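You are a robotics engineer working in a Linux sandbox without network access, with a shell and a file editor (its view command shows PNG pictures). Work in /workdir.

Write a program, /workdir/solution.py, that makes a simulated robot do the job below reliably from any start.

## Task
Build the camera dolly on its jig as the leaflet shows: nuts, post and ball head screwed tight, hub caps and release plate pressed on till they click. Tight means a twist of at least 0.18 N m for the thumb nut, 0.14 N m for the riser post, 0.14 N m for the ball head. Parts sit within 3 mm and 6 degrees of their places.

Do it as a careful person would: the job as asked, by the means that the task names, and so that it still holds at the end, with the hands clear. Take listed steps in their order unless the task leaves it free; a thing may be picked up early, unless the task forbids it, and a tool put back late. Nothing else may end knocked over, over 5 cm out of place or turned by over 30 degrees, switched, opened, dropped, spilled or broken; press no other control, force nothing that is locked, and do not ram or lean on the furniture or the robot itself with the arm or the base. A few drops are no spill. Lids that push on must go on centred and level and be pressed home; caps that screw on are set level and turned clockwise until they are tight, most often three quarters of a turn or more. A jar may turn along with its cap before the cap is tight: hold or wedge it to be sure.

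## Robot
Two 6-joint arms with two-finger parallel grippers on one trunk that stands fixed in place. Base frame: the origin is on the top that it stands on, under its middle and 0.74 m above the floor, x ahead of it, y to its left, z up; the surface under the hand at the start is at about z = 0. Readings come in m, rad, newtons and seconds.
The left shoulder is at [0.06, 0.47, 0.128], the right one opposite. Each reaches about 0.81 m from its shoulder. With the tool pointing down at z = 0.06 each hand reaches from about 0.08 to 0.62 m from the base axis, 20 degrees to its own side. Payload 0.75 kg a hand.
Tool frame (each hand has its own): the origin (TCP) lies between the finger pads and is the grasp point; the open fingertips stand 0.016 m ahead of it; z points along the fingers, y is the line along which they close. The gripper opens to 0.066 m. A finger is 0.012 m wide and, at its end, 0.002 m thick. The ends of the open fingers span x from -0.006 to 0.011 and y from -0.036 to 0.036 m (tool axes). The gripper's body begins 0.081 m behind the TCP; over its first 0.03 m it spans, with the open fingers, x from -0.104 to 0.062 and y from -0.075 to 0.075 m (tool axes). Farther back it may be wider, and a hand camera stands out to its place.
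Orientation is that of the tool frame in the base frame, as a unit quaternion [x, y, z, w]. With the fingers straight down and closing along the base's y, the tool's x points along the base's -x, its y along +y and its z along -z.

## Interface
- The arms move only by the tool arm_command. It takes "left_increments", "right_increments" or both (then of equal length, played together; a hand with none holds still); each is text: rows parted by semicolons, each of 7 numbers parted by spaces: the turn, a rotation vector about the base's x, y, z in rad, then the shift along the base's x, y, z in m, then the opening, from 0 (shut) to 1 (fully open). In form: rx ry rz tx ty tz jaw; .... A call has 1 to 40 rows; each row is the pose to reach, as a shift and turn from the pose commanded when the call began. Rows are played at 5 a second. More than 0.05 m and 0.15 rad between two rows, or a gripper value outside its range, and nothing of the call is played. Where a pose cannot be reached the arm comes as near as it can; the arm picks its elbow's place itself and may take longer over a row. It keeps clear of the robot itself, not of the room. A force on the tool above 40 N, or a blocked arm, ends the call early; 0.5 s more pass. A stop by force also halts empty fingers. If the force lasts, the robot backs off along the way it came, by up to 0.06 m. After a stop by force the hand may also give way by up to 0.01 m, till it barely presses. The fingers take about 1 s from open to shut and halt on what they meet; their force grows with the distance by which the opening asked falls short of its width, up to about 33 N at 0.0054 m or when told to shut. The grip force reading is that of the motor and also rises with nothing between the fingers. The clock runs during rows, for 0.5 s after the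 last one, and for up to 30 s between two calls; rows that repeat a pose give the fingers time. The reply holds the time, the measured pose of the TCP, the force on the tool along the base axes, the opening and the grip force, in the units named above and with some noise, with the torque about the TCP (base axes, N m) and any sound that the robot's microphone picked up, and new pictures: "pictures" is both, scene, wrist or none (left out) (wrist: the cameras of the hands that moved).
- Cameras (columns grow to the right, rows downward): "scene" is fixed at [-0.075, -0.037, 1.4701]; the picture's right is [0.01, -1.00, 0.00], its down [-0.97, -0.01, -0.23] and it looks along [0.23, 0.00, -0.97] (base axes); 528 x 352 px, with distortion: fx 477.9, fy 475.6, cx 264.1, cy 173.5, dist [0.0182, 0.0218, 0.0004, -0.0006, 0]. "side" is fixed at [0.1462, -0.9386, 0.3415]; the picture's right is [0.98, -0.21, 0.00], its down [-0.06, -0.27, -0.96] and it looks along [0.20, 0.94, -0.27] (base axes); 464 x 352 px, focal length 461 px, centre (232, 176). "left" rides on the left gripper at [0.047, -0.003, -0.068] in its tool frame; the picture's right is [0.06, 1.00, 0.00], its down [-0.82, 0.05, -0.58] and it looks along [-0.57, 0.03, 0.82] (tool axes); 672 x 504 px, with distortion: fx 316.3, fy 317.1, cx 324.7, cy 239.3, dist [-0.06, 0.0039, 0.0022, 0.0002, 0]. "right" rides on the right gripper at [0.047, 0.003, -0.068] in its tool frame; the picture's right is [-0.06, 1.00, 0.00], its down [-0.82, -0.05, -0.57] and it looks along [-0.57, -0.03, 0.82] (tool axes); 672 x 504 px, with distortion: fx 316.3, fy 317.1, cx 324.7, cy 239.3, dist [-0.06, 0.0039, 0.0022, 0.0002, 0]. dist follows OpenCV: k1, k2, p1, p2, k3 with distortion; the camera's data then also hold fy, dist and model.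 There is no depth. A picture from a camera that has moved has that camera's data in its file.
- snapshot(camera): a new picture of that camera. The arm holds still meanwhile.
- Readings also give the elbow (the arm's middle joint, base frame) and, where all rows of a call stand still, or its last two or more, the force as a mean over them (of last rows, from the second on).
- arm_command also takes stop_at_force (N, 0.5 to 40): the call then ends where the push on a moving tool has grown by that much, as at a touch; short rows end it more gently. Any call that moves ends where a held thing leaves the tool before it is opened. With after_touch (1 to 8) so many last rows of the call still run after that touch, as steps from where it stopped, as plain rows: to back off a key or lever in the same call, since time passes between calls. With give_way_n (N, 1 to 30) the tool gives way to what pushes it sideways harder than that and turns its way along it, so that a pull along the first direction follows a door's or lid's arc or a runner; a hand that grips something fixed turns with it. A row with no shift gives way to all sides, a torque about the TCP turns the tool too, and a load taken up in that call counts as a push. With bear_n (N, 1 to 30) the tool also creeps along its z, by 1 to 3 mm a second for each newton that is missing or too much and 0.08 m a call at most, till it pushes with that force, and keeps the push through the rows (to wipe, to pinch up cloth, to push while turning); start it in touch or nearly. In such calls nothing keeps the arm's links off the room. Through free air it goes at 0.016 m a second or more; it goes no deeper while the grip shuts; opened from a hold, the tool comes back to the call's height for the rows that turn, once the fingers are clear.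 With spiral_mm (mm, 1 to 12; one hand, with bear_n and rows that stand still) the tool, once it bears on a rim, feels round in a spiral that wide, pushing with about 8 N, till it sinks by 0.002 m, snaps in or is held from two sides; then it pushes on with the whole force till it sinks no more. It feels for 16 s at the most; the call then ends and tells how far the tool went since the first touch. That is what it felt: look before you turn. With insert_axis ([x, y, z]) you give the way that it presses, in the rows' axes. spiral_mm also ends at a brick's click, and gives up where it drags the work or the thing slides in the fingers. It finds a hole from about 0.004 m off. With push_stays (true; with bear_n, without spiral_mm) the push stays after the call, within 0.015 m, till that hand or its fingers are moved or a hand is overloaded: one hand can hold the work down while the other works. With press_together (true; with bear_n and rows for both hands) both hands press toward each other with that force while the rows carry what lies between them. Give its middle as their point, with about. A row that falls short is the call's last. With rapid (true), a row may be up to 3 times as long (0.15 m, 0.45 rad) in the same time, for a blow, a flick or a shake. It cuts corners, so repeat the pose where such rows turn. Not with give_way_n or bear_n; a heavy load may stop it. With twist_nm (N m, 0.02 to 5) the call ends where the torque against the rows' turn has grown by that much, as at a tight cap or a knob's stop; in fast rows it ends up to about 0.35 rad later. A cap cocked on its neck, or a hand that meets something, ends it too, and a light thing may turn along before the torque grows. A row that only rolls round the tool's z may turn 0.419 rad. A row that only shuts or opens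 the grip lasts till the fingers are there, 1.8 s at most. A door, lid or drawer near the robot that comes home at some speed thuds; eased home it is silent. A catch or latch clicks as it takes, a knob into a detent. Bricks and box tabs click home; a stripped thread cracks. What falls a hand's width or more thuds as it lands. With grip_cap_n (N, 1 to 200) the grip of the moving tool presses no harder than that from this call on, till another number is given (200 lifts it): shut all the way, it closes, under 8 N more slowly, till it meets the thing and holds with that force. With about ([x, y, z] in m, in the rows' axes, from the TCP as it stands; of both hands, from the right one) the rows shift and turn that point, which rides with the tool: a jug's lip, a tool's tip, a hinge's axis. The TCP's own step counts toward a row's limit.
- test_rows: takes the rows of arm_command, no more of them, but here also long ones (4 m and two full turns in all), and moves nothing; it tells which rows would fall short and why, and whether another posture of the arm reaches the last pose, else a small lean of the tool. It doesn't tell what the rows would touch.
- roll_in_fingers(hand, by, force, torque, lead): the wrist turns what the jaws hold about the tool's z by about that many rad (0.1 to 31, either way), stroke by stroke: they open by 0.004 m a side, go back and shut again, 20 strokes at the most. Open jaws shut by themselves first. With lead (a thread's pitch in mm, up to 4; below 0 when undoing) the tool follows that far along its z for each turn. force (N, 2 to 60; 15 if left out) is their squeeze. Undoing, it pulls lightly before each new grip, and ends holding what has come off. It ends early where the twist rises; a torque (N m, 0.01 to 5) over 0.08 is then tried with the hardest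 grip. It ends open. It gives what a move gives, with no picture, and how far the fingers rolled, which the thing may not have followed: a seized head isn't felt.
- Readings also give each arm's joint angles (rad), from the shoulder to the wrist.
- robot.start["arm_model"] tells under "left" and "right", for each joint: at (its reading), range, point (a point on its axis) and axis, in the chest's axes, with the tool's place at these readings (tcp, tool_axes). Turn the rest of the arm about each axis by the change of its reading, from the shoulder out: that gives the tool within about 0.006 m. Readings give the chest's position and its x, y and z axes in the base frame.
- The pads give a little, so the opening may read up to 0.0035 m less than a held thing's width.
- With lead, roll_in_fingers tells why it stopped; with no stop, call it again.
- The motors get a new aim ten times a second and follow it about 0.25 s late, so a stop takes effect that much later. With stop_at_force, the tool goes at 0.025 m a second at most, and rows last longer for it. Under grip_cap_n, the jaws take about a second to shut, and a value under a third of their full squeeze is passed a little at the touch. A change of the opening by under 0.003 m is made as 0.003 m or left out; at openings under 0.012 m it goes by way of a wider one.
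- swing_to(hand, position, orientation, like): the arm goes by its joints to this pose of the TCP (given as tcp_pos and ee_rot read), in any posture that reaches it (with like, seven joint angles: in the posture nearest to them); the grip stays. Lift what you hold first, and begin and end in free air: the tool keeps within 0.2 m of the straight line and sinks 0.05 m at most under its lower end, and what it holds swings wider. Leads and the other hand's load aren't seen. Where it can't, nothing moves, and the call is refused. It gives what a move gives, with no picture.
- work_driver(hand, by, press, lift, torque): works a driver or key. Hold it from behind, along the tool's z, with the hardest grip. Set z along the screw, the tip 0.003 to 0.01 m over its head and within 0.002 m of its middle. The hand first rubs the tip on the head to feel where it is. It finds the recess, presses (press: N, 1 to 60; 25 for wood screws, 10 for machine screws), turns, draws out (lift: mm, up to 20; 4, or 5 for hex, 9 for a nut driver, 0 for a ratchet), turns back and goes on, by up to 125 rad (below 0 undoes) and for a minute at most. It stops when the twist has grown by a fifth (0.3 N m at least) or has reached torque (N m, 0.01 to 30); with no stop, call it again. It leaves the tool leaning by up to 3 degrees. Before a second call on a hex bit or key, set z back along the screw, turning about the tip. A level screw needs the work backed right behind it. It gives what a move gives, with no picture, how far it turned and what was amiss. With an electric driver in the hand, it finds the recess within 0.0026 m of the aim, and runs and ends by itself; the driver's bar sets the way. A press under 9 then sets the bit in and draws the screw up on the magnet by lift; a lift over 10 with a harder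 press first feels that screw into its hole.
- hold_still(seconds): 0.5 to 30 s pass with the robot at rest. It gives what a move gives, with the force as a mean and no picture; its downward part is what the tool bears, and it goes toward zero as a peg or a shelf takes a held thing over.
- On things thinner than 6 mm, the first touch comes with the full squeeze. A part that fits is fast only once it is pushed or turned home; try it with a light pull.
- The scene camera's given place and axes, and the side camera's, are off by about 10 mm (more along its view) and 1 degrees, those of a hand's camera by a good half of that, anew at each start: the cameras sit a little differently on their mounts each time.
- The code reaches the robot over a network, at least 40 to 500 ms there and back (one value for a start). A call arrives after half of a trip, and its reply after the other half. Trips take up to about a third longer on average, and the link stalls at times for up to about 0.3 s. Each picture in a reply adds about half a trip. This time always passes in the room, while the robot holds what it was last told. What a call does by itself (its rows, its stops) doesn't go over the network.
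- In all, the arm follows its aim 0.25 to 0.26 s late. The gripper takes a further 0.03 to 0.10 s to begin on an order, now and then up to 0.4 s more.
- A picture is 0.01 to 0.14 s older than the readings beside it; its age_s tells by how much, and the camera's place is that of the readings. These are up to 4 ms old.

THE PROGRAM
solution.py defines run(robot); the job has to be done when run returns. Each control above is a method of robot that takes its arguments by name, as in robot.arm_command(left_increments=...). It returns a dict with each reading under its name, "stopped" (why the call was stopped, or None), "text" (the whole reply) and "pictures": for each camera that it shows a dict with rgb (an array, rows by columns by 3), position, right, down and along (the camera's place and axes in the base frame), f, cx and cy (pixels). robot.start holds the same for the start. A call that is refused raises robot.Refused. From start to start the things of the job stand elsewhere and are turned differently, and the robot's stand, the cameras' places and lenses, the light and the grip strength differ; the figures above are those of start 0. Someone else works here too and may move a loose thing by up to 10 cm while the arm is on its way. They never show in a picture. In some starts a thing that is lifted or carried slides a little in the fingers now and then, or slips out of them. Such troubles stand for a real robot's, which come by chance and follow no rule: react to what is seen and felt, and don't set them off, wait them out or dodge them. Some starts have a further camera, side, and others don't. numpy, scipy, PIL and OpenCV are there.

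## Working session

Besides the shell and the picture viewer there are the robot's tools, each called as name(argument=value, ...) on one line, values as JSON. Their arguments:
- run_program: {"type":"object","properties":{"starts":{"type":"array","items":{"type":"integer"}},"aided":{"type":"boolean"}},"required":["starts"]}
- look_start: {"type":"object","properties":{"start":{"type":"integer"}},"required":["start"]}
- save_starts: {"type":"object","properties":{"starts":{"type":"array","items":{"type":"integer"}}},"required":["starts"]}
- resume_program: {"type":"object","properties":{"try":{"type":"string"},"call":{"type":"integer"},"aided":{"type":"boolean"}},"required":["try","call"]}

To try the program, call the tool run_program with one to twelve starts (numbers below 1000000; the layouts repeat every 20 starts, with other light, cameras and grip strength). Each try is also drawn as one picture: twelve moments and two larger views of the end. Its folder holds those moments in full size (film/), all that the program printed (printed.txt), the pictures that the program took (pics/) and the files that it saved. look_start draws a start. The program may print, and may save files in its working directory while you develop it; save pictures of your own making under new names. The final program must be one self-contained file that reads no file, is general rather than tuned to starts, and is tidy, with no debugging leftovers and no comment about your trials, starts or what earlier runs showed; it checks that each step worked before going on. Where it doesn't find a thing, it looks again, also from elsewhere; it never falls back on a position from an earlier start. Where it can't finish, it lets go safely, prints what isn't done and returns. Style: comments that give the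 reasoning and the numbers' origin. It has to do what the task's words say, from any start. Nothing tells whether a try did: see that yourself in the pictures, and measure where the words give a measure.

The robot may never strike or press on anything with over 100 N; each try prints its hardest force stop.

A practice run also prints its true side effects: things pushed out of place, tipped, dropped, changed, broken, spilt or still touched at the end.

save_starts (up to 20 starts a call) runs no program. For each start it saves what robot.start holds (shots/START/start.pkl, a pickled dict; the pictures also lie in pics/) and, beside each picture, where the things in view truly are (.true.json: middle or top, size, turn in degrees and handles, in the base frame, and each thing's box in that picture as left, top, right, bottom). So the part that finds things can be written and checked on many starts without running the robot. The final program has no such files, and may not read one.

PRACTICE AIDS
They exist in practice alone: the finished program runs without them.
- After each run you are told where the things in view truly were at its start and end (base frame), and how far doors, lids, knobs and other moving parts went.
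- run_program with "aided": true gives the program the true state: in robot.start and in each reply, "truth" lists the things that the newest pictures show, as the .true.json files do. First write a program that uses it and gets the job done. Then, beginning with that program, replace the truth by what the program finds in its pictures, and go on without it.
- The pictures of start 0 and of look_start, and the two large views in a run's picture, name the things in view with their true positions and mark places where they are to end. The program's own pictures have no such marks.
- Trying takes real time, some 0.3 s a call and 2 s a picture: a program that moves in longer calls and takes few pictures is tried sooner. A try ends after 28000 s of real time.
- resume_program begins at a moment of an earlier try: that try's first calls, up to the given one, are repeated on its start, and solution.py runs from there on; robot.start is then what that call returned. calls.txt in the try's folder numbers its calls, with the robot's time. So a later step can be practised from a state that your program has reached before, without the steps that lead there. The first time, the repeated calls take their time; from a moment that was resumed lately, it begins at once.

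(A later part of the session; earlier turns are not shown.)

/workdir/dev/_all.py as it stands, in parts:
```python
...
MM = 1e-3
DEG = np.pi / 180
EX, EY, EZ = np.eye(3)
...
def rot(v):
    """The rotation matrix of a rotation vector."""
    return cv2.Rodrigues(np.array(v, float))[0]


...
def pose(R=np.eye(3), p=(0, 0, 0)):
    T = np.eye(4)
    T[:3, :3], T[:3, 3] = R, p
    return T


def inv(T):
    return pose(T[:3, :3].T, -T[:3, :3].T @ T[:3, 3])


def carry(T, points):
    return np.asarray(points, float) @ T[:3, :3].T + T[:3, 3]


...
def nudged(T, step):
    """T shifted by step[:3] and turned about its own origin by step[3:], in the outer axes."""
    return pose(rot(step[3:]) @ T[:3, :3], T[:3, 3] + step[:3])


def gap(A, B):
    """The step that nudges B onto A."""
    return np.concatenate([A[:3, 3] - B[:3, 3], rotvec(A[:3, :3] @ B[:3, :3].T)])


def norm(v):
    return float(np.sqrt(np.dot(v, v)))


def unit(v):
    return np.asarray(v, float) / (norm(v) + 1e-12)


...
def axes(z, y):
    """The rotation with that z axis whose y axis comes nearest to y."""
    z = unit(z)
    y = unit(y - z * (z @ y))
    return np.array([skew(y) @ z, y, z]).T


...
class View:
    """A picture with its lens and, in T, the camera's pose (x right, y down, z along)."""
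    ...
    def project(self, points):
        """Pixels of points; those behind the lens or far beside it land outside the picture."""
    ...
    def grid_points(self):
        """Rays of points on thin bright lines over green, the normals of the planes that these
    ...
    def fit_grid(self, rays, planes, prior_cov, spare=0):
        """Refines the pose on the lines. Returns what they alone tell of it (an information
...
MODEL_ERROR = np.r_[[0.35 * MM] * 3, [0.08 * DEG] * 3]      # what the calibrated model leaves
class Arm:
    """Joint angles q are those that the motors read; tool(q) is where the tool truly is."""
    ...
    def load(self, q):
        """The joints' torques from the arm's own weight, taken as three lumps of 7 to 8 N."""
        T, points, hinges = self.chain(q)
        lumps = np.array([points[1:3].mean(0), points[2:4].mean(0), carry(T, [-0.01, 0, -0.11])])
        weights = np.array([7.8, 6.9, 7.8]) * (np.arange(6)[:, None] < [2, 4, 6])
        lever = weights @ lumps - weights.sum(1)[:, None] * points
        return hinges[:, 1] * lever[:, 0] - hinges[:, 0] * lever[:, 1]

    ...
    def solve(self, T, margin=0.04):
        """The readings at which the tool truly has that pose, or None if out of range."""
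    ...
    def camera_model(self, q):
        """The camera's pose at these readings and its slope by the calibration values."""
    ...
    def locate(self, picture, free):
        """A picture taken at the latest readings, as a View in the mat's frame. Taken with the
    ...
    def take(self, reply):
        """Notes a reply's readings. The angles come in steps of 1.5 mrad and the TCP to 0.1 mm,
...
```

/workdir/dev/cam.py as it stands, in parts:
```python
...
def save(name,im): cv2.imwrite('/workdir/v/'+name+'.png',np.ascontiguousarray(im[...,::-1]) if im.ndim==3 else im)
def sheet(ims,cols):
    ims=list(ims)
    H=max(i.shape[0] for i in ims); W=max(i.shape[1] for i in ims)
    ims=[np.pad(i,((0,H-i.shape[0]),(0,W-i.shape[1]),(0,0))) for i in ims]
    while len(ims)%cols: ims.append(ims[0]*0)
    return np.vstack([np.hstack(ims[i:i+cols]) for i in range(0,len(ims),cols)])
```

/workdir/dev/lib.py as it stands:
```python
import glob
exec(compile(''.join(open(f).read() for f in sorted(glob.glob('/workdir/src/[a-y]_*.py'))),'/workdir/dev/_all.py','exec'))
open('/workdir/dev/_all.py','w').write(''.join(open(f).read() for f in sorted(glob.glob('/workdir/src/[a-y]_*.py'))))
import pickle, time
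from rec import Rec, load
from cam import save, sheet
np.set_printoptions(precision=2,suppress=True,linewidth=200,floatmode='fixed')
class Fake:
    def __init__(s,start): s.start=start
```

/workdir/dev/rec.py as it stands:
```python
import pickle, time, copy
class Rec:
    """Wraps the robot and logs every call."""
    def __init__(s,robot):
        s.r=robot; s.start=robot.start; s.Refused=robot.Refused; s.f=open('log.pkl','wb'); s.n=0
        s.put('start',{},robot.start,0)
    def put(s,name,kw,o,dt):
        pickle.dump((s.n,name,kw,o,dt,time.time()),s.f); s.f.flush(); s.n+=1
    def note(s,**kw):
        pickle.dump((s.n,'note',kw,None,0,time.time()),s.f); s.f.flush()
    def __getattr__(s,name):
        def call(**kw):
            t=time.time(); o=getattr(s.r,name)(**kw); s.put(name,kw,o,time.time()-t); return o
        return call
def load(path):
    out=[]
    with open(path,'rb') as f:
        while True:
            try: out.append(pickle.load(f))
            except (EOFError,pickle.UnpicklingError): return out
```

```bash
cd /workdir && cat runs/006_start0/printed.txt; cat >> dev/lib.py <<'EOF'
def replay(path, final=True):
    """views of a log, located with the calibration"""
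    log=load(path); st=log[0][3]
    arms={h:Arm(Fake(st),h) for h in ('left','right')}; views=[]
    for n,name,kw,o,dt,tm in log:
        if name=='note':
            if views: views[-1].notes.update(kw)
            continue
        if o is None or 'left_tcp_pos' not in o: continue
        for h,a in arms.items():
            a.take(o)
        for h,a in arms.items():
            if h in (o.get('pictures') or {}):
                v=a.locate(o['pictures'][h],True); v.n=n; v.notes={}; v.q=a.q; v.truth=o.get('truth'); v.qs={k:b.q for k,b in arms.items()}; v.widths={k:b.width for k,b in arms.items()}; views.append(v)
    if final:
        for v in views:
            exp=v.arm.camera_model(v.q)[0]; v.miss=gap(v.T,exp)
            v.T=exp; L=v.grid_points()
            if L is not None and v.on_grid: v.fit_grid(*L[:2],np.diag(MODEL_ERROR**2))
            v.tool=v.T@inv(v.arm.camera)
    return arms,views
EOF
cd dev && python - <<'EOF'
from lib import *
arms,V=replay('/workdir/runs/006_start0/log.pkl')
for i,v in enumerate(V): print(i,v.arm.name,v.notes.get('tag'),v.on_grid,'%.1f'%(norm(v.miss[:3])*1e3), v.notes.get('miss',np.zeros(6))*1e3)
for a in arms.values(): print(a.calibration*1e3)
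log=load('/workdir/runs/006_start0/log.pkl'); print(log[-1][5]-log[0][5])
def lab(i):
    im=V[i].rgb.copy(); cv2.putText(im,str(i),(5,25),0,0.8,(255,255,0),2); return im
save('a',sheet([lab(i)[:400] for i in range(4,16)],3))
EOF
```

```text
0 left None True 0.6 [0.00 0.00 0.00 0.00 0.00 0.00]
1 right None True 0.8 [0.00 0.00 0.00 0.00 0.00 0.00]
2 left park True 0.4 [ 3.53  1.47  0.24  7.19 -0.48 -5.38]
3 right park True 0.6 [ 6.06 -0.33 -0.56  7.68 -3.96 -1.18]
4 right deck True 0.9 [-0.08  0.37  9.12  7.90 -8.37 -1.17]
5 right deck True 0.7 [-6.14 -0.92  0.88  3.66 -1.64 -4.78]
6 right deck True 0.7 [ 0.20 -0.18  2.58  0.21 -3.84 -0.49]
7 right deck True 0.6 [-0.08 -0.53  1.71  1.05 -4.65 -2.87]
8 right deck True 0.4 [ 0.21 -0.06 -0.98 -2.24 -4.55 -3.58]
9 right deck True 0.3 [-1.76 -0.47 -0.75  0.19  0.74 -4.31]
10 right deck True 0.3 [ 0.50  1.76 -0.98  3.77  0.53  6.45]
11 right deck True 0.2 [-1.79  0.49  0.94  2.33  1.10  7.24]
12 right deck True 0.4 [ 0.30  0.01 -0.94  0.54 -0.99  1.76]
13 right deck True 0.1 [-0.18  1.45  0.21  3.12 -4.36  0.45]
14 right wheel True 0.1 [-0.35 -0.35 -0.74 -1.20 -3.40 -0.48]
15 right wheel True 0.2 [ 0.56 -0.05 -1.84  3.89  2.98  6.35]
16 right wheel True 0.3 [-0.48 -1.95 -1.67  1.50 -2.01 -1.38]
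17 right cap True 0.3 [-1.02  0.32 -1.66  1.40  1.95  4.29]
18 right cap True 0.3 [-1.32  0.14  1.30 -3.25  0.63  0.26]
19 right cap True 0.3 [ 0.66 -0.88 -1.08 -3.40 -0.34  0.87]
20 right head True 0.3 [-0.57 -1.06  1.11 -4.05  0.05  2.52]
21 right head True 0.6 [ 0.18 -1.44  1.87 -1.41 -1.90 -2.91]
22 right head True 0.4 [-1.49 -1.39 -0.58 -4.55  1.76  3.98]
23 right head True 0.5 [-0.28 -0.66 -0.68 -2.42  0.79 -2.42]
24 right head True 0.5 [ 0.12 -0.34 -2.13 -0.25 -3.28 -2.36]
25 right head True 0.6 [-0.28 -1.11 -0.19 -0.96 -0.36  4.72]
26 right head True 0.5 [ 0.29  0.17 -0.57  0.57  1.60  4.39]
27 right head True 0.5 [ 0.67 -1.60 -0.24 -3.38  2.16 -1.48]
28 right nut True 0.8 [-0.67 -1.73  0.78 -4.40  0.35 -3.75]
29 right nut True 0.5 [-0.39 -0.08 -0.51  5.17  0.09  1.52]
30 right nut True 0.4 [-0.96 -1.20 -0.19 -2.60 -0.59 -4.70]
31 right plate True 0.1 [-0.26 -1.60 -0.81 -6.50 -7.02 -2.77]
32 right plate True 0.4 [-1.59 -0.88 -0.11  1.56 -0.64  4.75]
33 right plate True 0.5 [-0.15 -1.99 -0.30 -3.09 -3.24 -2.12]
34 right axle True 0.2 [-0.74 -1.71 -0.77  1.28 -3.07  3.66]
35 right axle True 0.3 [-0.14  0.04 -0.26 -1.95  1.17 -1.98]
36 left post True 0.4 [-7.50  0.65  1.75  5.52 -1.29 -6.07]
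37 left post True 0.1 [-0.34 -3.42 -0.11 -1.36  5.22 -9.45]
38 left post True 0.4 [ 0.31  0.62 -0.06  4.70  5.47  4.04]
39 left None True 0.6 [0.00 0.00 0.00 0.00 0.00 0.00]
40 left post True 0.2 [-2.03 -0.87  0.69 -3.20  2.58 -3.13]
41 left nut True 0.4 [0.88 1.78 0.78 2.84 0.79 1.20]
42 left nut True 0.3 [-2.17  2.80 -0.58  7.91  0.88 -2.05]
43 left park True 0.3 [-0.26 -0.04 -0.50 -0.95  0.71 -0.07]
44 right self True 0.4 [ 0.72 -0.84 -1.41  1.44  0.96 -1.67]
45 left grip True 0.2 [-0.58 -1.52 -1.24 -1.58 -0.07  0.77]
46 right self True 0.4 [ 0.12 -0.53  0.73 -3.96 -1.07 -3.48]
47 left grip True 0.3 [-0.07 -0.60  2.05 -0.25 -3.14 -1.93]
48 right self True 0.4 [ 0.24  0.86 -0.24 -3.07  0.81  2.74]
49 left grip True 0.4 [ 0.21 -0.17  0.16 -4.42 -3.63  4.29]
50 right self True 0.4 [-0.15  0.26 -1.80  0.19  0.91  6.83]
51 left grip True 0.4 [-0.18 -1.57  1.01  2.65  3.01  4.56]
[   1.27    1.56   -1.09  -68.28   -2.70   36.02    0.00   -0.48    0.01    0.22    0.12    0.00   -6.21   -0.53    2.44    8.61    0.17   -1.01 -325.27  -25.09    0.05    3.22    1.88  -20.68]
[  -0.15    4.81    5.83   37.08   -4.95   43.22    0.00    0.02   -2.60   -0.90    1.11   -0.05   -7.83    0.90    1.69    4.26   -2.30    1.19 -310.74  -26.40    0.31    1.12   -3.80  -11.69]
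520.3406884670258
```

View /workdir/v/a.png

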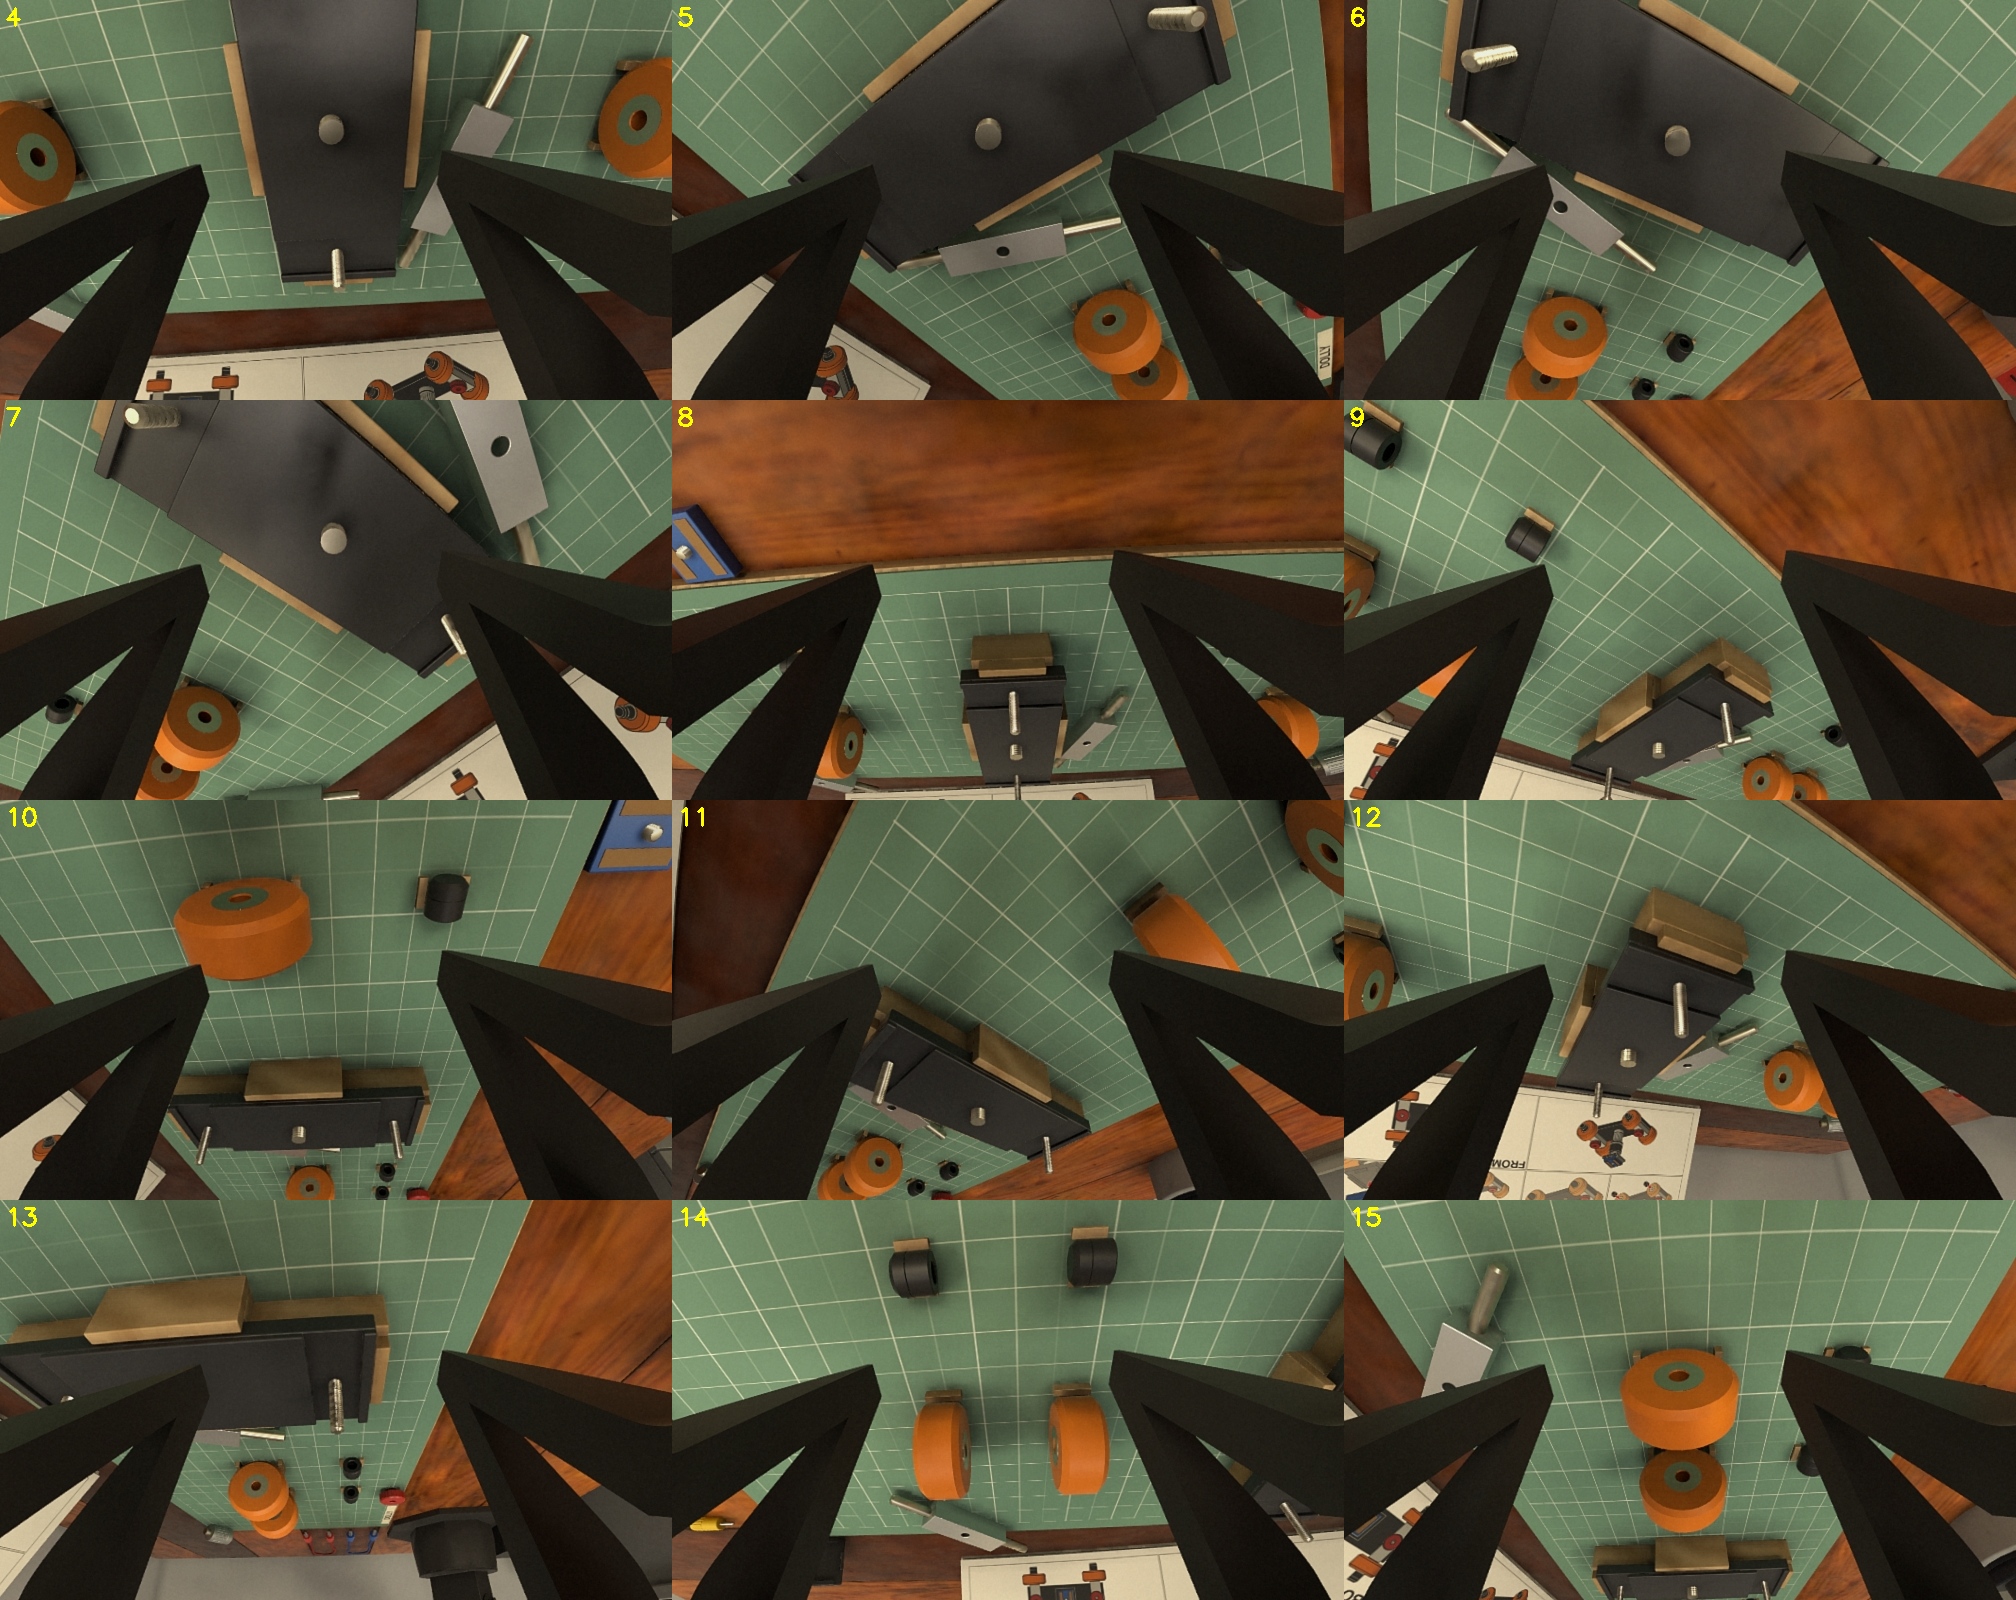

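```bash
cd /workdir/dev && python - <<'EOF'
from lib import *
arms,V=replay('/workdir/runs/006_start0/log.pkl')
for v in V: v.arm=v.arm.name
pickle.dump([v.__dict__ for v in V],open('/workdir/dev/V6.pkl','wb'))
log=load('/workdir/runs/006_start0/log.pkl'); t0=0
for n,name,kw,o,dt,tm in log:
    if o is not None and n>0: print(n,name[:3],kw.get('pictures'),'%.1f/%.1f'%(o['t']-t0,dt),end='; '); t0=o['t']
def crop(i,p,half=0.05,px=400):
    v=V[i]; c=v.project(np.array(p)); d=norm(np.array(p)-v.T[:3,3]); r=half/d*v.f
    M=np.array([[px/2/r,0,px/2-c[0]*px/2/r],[0,px/2/r,px/2-c[1]*px/2/r]])
    im=cv2.warpAffine(v.rgb,M,(px,px),flags=cv2.INTER_CUBIC); im=(255*(im/255.)**0.6).astype(np.uint8); cv2.putText(im,str(i),(5,25),0,0.8,(255,255,0),2); return im
org=np.array([0.315,0.025,0])
ims=[crop(i,[0.494,-0.363,0.023]-org,0.045) for i in range(20,28)]+[crop(i,[0.291,-0.383,0.012]-org,0.025) for i in range(28,31)]+[crop(i,[0.148,-0.149,0.007]-org,0.032) for i in range(31,34)]+[crop(i,[0.439,0.389,0.024]-org,0.032) for i in (36,37,38,40)]+[crop(i,[0.188,0.256,0.018]-org,0.025) for i in (41,42)]
save('a',sheet(ims,5))
def lab(i):
    im=(255*(V[i].rgb/255.)**0.6).astype(np.uint8); cv2.putText(im,str(i),(5,25),0,0.8,(255,255,0),2); return im
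save('b',sheet([lab(i) for i in (45,47,49,51,48,34)],3))
EOF
```

```text
1 swi None 0.9/1.6; 2 swi None 0.9/1.5; 3 arm wrist 2.6/6.1; 4 arm wrist 3.4/7.9; 5 arm wrist 4.6/10.1; 6 arm wrist 3.0/6.2; 7 arm wrist 3.5/9.4; 8 arm wrist 6.5/12.0; 9 arm wrist 4.0/8.7; 10 arm wrist 3.1/7.7; 11 arm wrist 3.5/7.4; 12 arm wrist 3.0/7.2; 13 arm wrist 5.9/12.0; 14 arm wrist 4.2/8.1; 15 arm wrist 4.5/8.8; 16 arm wrist 5.0/10.3; 17 arm wrist 6.9/14.1; 18 arm wrist 5.3/11.2; 19 arm wrist 5.0/10.3; 20 arm wrist 7.1/12.6; 21 arm wrist 5.4/10.6; 22 arm wrist 3.7/8.3; 23 arm wrist 5.0/10.4; 24 arm wrist 6.7/12.8; 25 arm wrist 5.3/10.6; 26 arm wrist 3.8/8.6; 27 arm wrist 5.5/13.1; 28 arm wrist 3.5/9.7; 29 arm wrist 5.4/15.7; 30 arm wrist 5.3/11.0; 31 arm wrist 7.6/17.8; 32 arm wrist 4.7/16.5; 33 arm wrist 5.1/21.7; 34 arm wrist 6.6/24.2; 35 arm wrist 3.7/12.1; 36 arm wrist 4.8/9.9; 37 arm wrist 2.5/5.3; 38 arm wrist 5.1/9.0; 39 arm wrist 7.5/13.3; 40 arm wrist 8.6/15.8; 41 arm wrist 0.8/2.6; 42 arm wrist 7.9/15.2; 43 arm wrist 5.4/10.5; 44 arm wrist 4.9/11.7; 45 arm wrist 3.8/8.1; 46 arm wrist 3.9/7.9; 47 arm wrist 4.1/9.0; 48 arm wrist 1.0/2.9; 49 arm wrist 1.7/4.0; 50 arm wrist 1.1/3.3; 51 arm wrist 5.2/10.0; 52 arm wrist 1.1/3.0; 
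```

View /workdir/v/a.png

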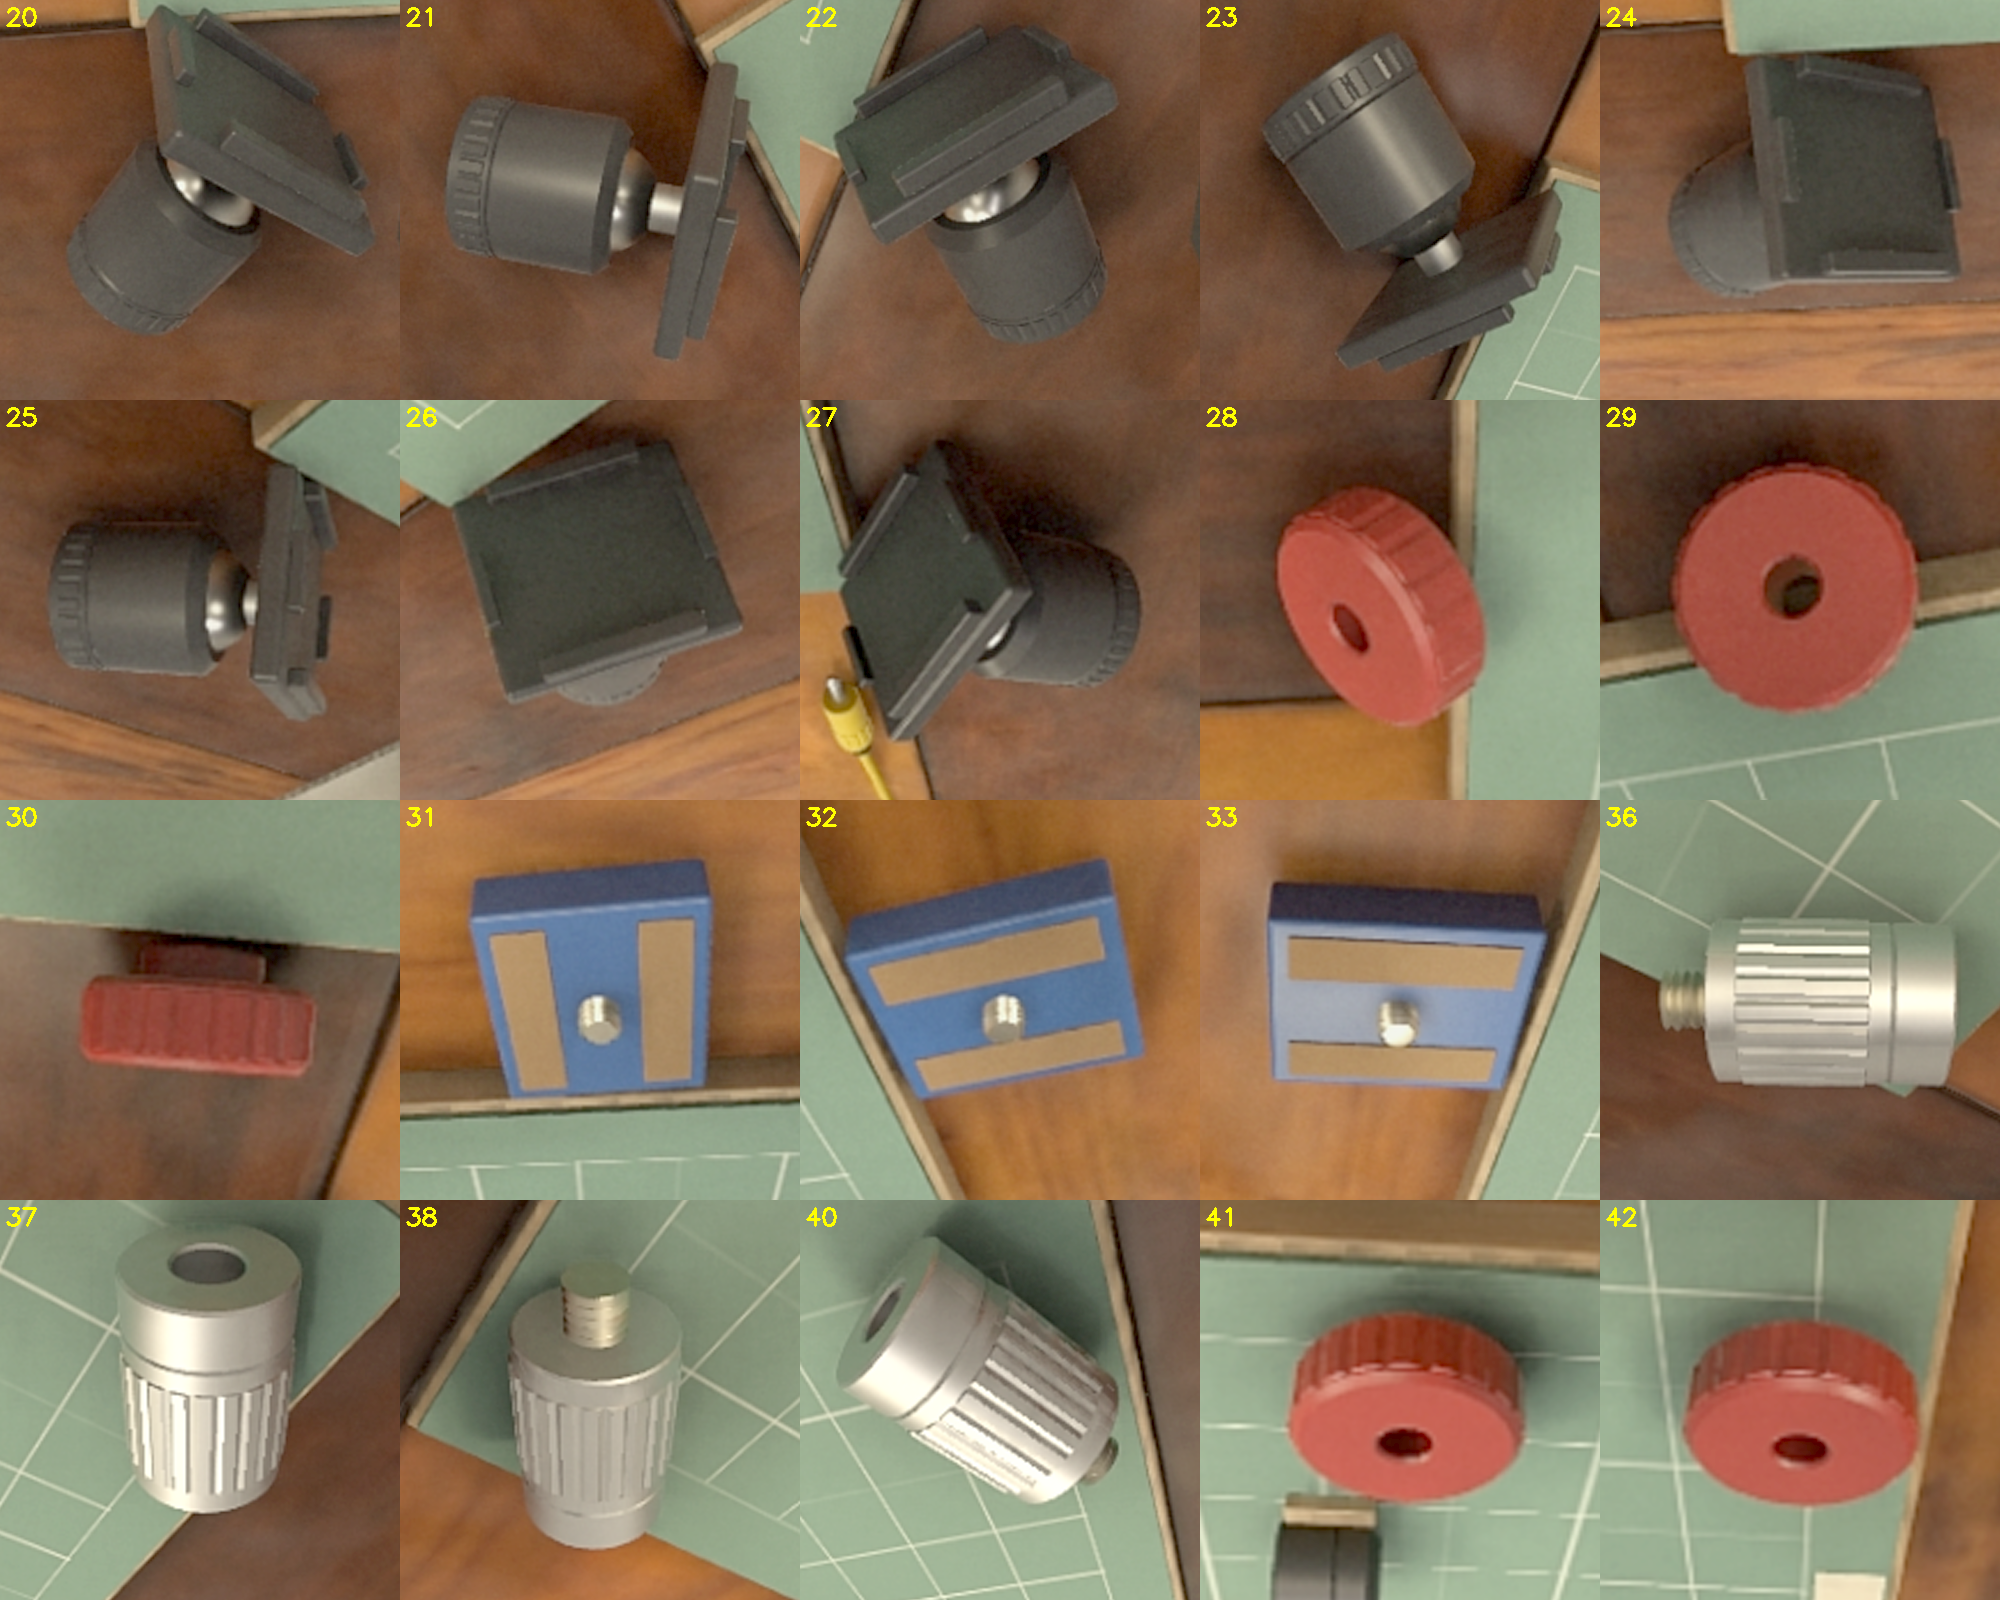

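View /workdir/v/b.png

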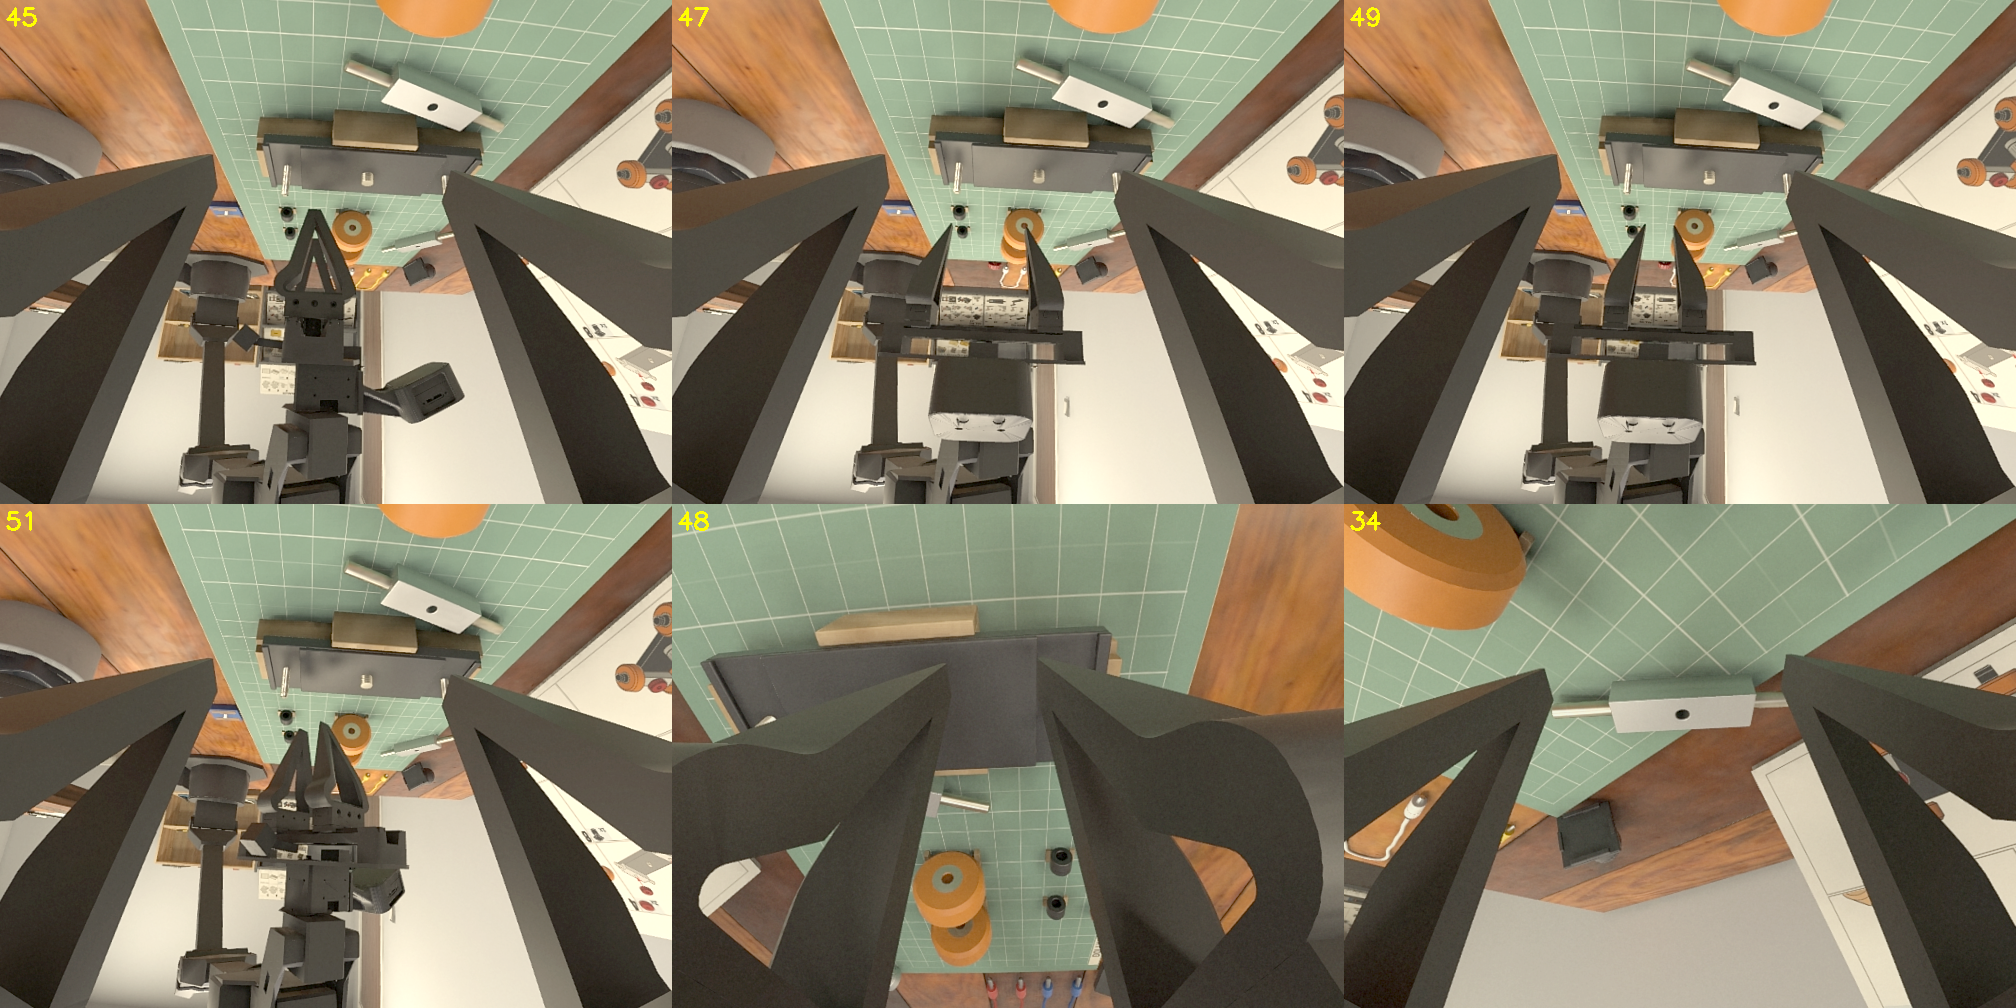

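```bash
cd /workdir && cat > dev/shape0.py <<'EOF'
from lib import *
from scipy.spatial import ConvexHull
def block(x,y,z):
    f=lambda v: v if np.ndim(v) else (-v/2,v/2)
    return np.array(list(itertools.product(f(x),f(y),f(z))))*MM
def rod(*rings,axis=2,at=(0,0,0),n=32):
    a=np.arange(n)*2*np.pi/n
    P=np.concatenate([np.c_[d/2*np.cos(a),d/2*np.sin(a),np.full(n,z)] for d,z in rings])
    return (np.roll(P,axis-2,1)+at)*MM
class Shape:
    def __init__(s,*solids,marks=()):
        s.solids=solids; s.planes=[]; E=[]
        for P in solids:
            h=ConvexHull(P); eq=h.equations
            s.planes.append(np.unique(eq.round(7),axis=0))
            for i,j in zip(*np.nonzero(h.neighbors>np.arange(len(eq))[:,None])):
                k=h.neighbors[i,j]
                if eq[i,:3]@eq[k,:3]<0.9999:
                    a,b=P[np.delete(h.simplices[i],j)]; E.append((a,b,eq[i,:3],eq[k,:3]))
        for P,n in marks:
            E+=[(a,b,n,n) for a,b in zip(P,np.roll(P,1,0))]
        S=[]
        for a,b,n,m in E:
            k=int(norm(b-a)/0.0016)+1
            S+=[np.r_[a+(b-a)*(i+.5)/k,unit(b-a),n,m,norm(b-a)/k] for i in range(k)]
        S=np.array(S); s.P,s.t,s.n,s.m,s.w=S[:,:3],S[:,3:6],S[:,6:9],S[:,9:12],S[:,12]
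        c=(s.n*s.m).sum(1); s.sharp=(c<0.87)|(c>0.99999)
    def hides(s,P,eye,shrink=0.00015):
        out=np.zeros(len(P),bool)
        for pl in s.planes:
            a=P@pl[:,:3].T+pl[:,3]+shrink; b=pl[:,:3]@eye+pl[:,3]+shrink
            t=a/(a-b+1e-15)
            lo=np.where(a>b,t,0).max(1); hi=np.where(a<=b,t,1).min(1)
            out|=np.maximum(lo,0)<np.minimum(hi,1)
        return out
    def contour(s,eye):
        d=eye-s.P; f,g=(d*s.n).sum(1)>0,(d*s.m).sum(1)>0
        i=np.flatnonzero((f!=g)|(f&s.sharp))
        return i[~s.hides(s.P[i],eye)]
def loadV(p):
    V=[]
    for d in pickle.load(open(p,'rb')):
        v=View.__new__(View); v.__dict__=d; V.append(v)
    return V
def overlay(v,items,p,half=0.05,px=500,gamma=0.6,label=''):
    p=np.array(p,float); c=v.project(p); d=norm(p-v.T[:3,3]); r=half/d*v.f; k=px/2/r
    M=np.array([[k,0,px/2-c[0]*k],[0,k,px/2-c[1]*k]])
    im=cv2.warpAffine(v.rgb,M,(px,px),flags=cv2.INTER_CUBIC); im=(255*(im/255.)**gamma).astype(np.uint8)
    for sh,T in items:
        i=sh.contour(carry(inv(T),v.T[:3,3]))
        for u in v.project(carry(T,sh.P[i]))*k+M[:,2]:
            if np.abs(u).max()<5000: cv2.circle(im,(int(u[0]*16),int(u[1]*16)),14,(0,255,255),-1,cv2.LINE_AA,4)
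    cv2.putText(im,str(label),(5,25),0,0.8,(255,255,0),2); return im
def feat(v):
    if not hasattr(v,'F'):
        L=np.log(cv2.GaussianBlur(v.rgb.astype(np.float32),(0,0),0.6)+12); m=L.mean(2,keepdims=True); v.F=m+2.5*(L-m)
    return v.F
def measure(v,sh,T,W,i=None):
    """edge residuals"""
    i=sh.contour(carry(inv(T),v.T[:3,3])) if i is None else i
    P=carry(T,sh.P[i]); u=v.project(P); t=v.project(P+sh.t[i]@T[:3,:3].T*1e-4)-u
    ln=np.linalg.norm(t,axis=1); n=np.c_[-t[:,1],t[:,0]]/(ln[:,None]+1e-9)
    s=np.arange(-W*2-2,W*2+3)*0.5
    X=(u[:,None]+n[:,None]*s[:,None]).astype(np.float32)
    prof=cv2.remap(feat(v),X[...,0],X[...,1],cv2.INTER_LINEAR,borderMode=cv2.BORDER_REPLICATE)
    g=np.linalg.norm(prof[:,2:]-prof[:,:-2],axis=2)
    pk=(g[:,1:-1]>=g[:,2:])&(g[:,1:-1]>g[:,:-2]); s=s[2:-2]
    sub=s+0.25*(g[:,2:]-g[:,:-2])/(2*g[:,1:-1]-g[:,2:]-g[:,:-2]+1e-6)*pk
    e=g[:,1:-1]**2/(g[:,1:-1]**2+0.12**2)*pk*np.exp(-(s/(0.6*W))**2)
    b=e.argmax(1); k=np.arange(len(i))
    ok=(u>2).all(1)&(u<np.array(v.rgb.shape[1::-1])-3).all(1)
    return i,P,u,n,sub[k,b],e[k,b]*ok*np.minimum(ln*1e4*sh.w[i]/3,1)
def fit(make,dims,T,views,free=(),prior=None,Ws=(6,5,4,3,3,2,2,2),mask=None):
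    dims=dict(dims); T0=T; prior=np.diag(1/np.array([.01]*3+[.3]*3 if prior is None else prior)**2)
    for W in Ws:
        sh=make(**dims); H=np.zeros((6+len(free),)*2); b=np.zeros(len(H)); H[:6,:6]=prior; b[:6]=prior@gap(T0,T); H[6:,6:]=np.eye(len(free))*2
        alts=[make(**{**dims,k:dims[k]+0.05}) for k in free]; res=[]
        for v in views:
            i,P,u,n,r,w=measure(v,sh,T,W)
            if mask: w=w*mask(v,u,P)
            G=np.stack([((v.project(P+e*1e-4)-u)*n).sum(1)*1e4 for e in np.eye(3)],1)
            J=[G,np.cross(P-T[:3,3],G)]
            for al in alts:
                from scipy.spatial import cKDTree
                j=cKDTree(np.c_[al.P,np.abs(al.t)*.002]).query(np.c_[sh.P[i],np.abs(sh.t[i])*.002])[1]
                d=al.P[j]-sh.P[i]; d-=sh.t[i]*(d*sh.t[i]).sum(1)[:,None]; d*=(np.linalg.norm(d,axis=1)<0.0002)[:,None]
                J.append(((d@T[:3,:3].T)*G).sum(1)[:,None]/0.05)
            J=np.hstack(J); w=w/(1+(r/(0.4*W))**2)
            H+=J.T@(J*w[:,None]); b+=J.T@(w*r); res.append(np.sqrt((w*r*r).sum()/(w.sum()+1e-9)))
        x=np.linalg.solve(H,b); T=nudged(T,x[:6])
        for k,dx in zip(free,x[6:]): dims[k]+=dx
    print({k:round(float(x),2) for k,x in dims.items()},'at',T[:3,3]*1e3,'z',T[:3,2],'x',T[:3,0],'res',np.array(res))
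    return dims,T
EOF
cd dev && cat > m1.py <<'EOF'
from shape0 import *
V=loadV('V6.pkl'); org=np.array([0.315,0.025,0])
ims=[]
def nut(D=26.6,c=15,h=5,H=14,b=7,ch=0.7): return Shape(rod((D-2*ch,h),(D,h+ch),(D,H-ch),(D-2*ch,H)),rod((c,0),(c,h)),marks=[(rod((b,H)),EZ)])
d,T=fit(nut,dict(D=26.6,b=7,h=5,c=15),pose(np.eye(3),[0.188,0.256,0.011]-org),[V[41],V[42]],('D','b','h'),prior=[.01,.01,1e-5,1e-3,1e-3,1e-3])
ims+=[overlay(V[i],[(nut(**d),T)],T[:3,3]+EZ*.007,.02,400) for i in (41,42)]
R=rot(EX*48*DEG); d,T=fit(nut,d,pose(R,[0.291,-0.383,0.012]-org-R[:,2]*.007),V[28:31],('D','b','h','c'),Ws=(12,10,8,6,5,4,3,3,2,2,2))
ims+=[overlay(V[i],[(nut(**d),T)],T[:3,3]+R[:,2]*.007,.02,400) for i in (28,29,30)]
def post(D=24.6,L=36,s=9.5,H=44,b=10): return Shape(rod((D,0),(D,L)),rod((s,L),(s,H)),marks=[(rod((b,0)),-EZ)])
R=axes(rot(EZ*32*DEG)@-EX*-1,EZ)
best=None
for a in (32,-58,122,212):
    R=axes(rot(EZ*a*DEG)@EX,EZ); T=pose(R,[0.439,0.389,0.0235]-org-R[:,2]*.022)
    sc=sum(measure(V[i],post(),T,5)[-1].mean() for i in (36,37,38,40))
    if best is None or sc>best[0]: best=(sc,T,a)
print(best[2]); d,T=fit(post,dict(D=24.6,L=36,s=9.5,H=44,b=10),best[1],[V[i] for i in (36,37,38,40)],('D','L','s','H','b'))
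ims+=[overlay(V[i],[(post(**d),T)],T[:3,3]+T[:3,2]*.022,.03,400) for i in (36,37,38,40)]
def head(D=32,L=32,d=26,L2=36,A=48,B=44,z0=48,z1=53,H=57,n=9,ra=32,rb=16):
    return Shape(rod((D,0),(D,L),(d,L2)),rod((d-4,L2),(17,L2+4),(n,L2+6.5)),rod((n,L2+6),(n,z0)),block(A,B,(z0,z1)),
      block(ra,(B/2-4,B/2-.5),(z1,H)),block(ra,(-B/2+.5,4-B/2),(z1,H)),block((A/2-3,A/2),rb,(z1,H-1)),block((-A/2,3-A/2),rb,(z1,H-1)))
best=None
for a in (-126,-36,54,144):
  for ro in (0,90):
    R=rot(EZ*a*DEG)@rot(EY*78*DEG)@rot(EZ*ro*DEG); T=pose(R,[0.494,-0.363,0.023]-org-R[:,2]*.0285)
    sc=sum(measure(V[i],head(),T,5)[-1].mean() for i in range(20,28))
    if best is None or sc>best[0]: best=(sc,T,a,ro)
print(best[2:]); d,T=fit(head,dict(D=32,L=32,d=26,L2=36,A=48,B=44,z0=48,z1=53,H=57,n=9,ra=32,rb=16),best[1],V[20:28],('D','L','L2','d','A','B','z0','z1','H','n','ra','rb'),Ws=(6,5,4,4,3,3,3,2,2,2,2))
ims+=[overlay(V[i],[(head(**d),T)],T[:3,3]+T[:3,2]*.03,.042,400,.5) for i in range(20,28)]
def plate(A=40,B=34,h=9,s=6.3,H=14): return Shape(block(A,B,(0,h)),rod((s,h),(s,H)))
d,T=fit(plate,dict(A=40,B=34,h=9,s=6.3,H=14),pose(rot(EZ*2*DEG),[0.148,-0.149,0]-org),V[31:34],('A','B','h','s','H'))
ims+=[overlay(V[i],[(plate(**d),T)],T[:3,3]+EZ*.007,.03,400) for i in (31,32,33)]
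save('a',sheet(ims,5))
EOF
python m1.py
```

```text
{'D': 27.82, 'b': 6.2, 'h': 4.35, 'c': 15.0} at [-127.46  231.78   11.00] z [0.00 0.00 1.00] x [ 1.00 -0.00 -0.00] res [0.39 0.38]
{'D': 29.1, 'b': 6.81, 'h': 5.31, 'c': 14.74} at [ -23.85 -403.67    6.97] z [-0.01 -0.73  0.68] x [ 1.00 -0.05 -0.04] res [0.39 0.49 0.46]
-58
{'D': 24.83, 'L': 35.87, 's': 9.66, 'H': 43.96, 'b': 9.24} at [112.53 383.71  23.82] z [ 0.53 -0.85 -0.01] x [0.85 0.53 0.02] res [0.48 0.40 0.37 0.36]
(144, 90)
{'D': 32.95, 'L': 32.95, 'd': 24.57, 'L2': 36.74, 'A': 47.96, 'B': 44.08, 'z0': 47.99, 'z1': 53.32, 'H': 57.42, 'n': 10.31, 'ra': 32.38, 'rb': 15.19} at [ 201.36 -405.95   17.76] z [-0.78  0.60  0.20] x [-0.60 -0.80  0.04] res [0.51 0.50 0.53 0.50 0.51 0.49 0.55 0.54]
{'A': 40.31, 'B': 34.29, 'h': 8.89, 's': 6.45, 'H': 12.7} at [-167.56 -174.34    0.95] z [ 0.00 -0.01  1.00] x [ 1.00  0.04 -0.00] res [0.26 0.30 0.27]
```

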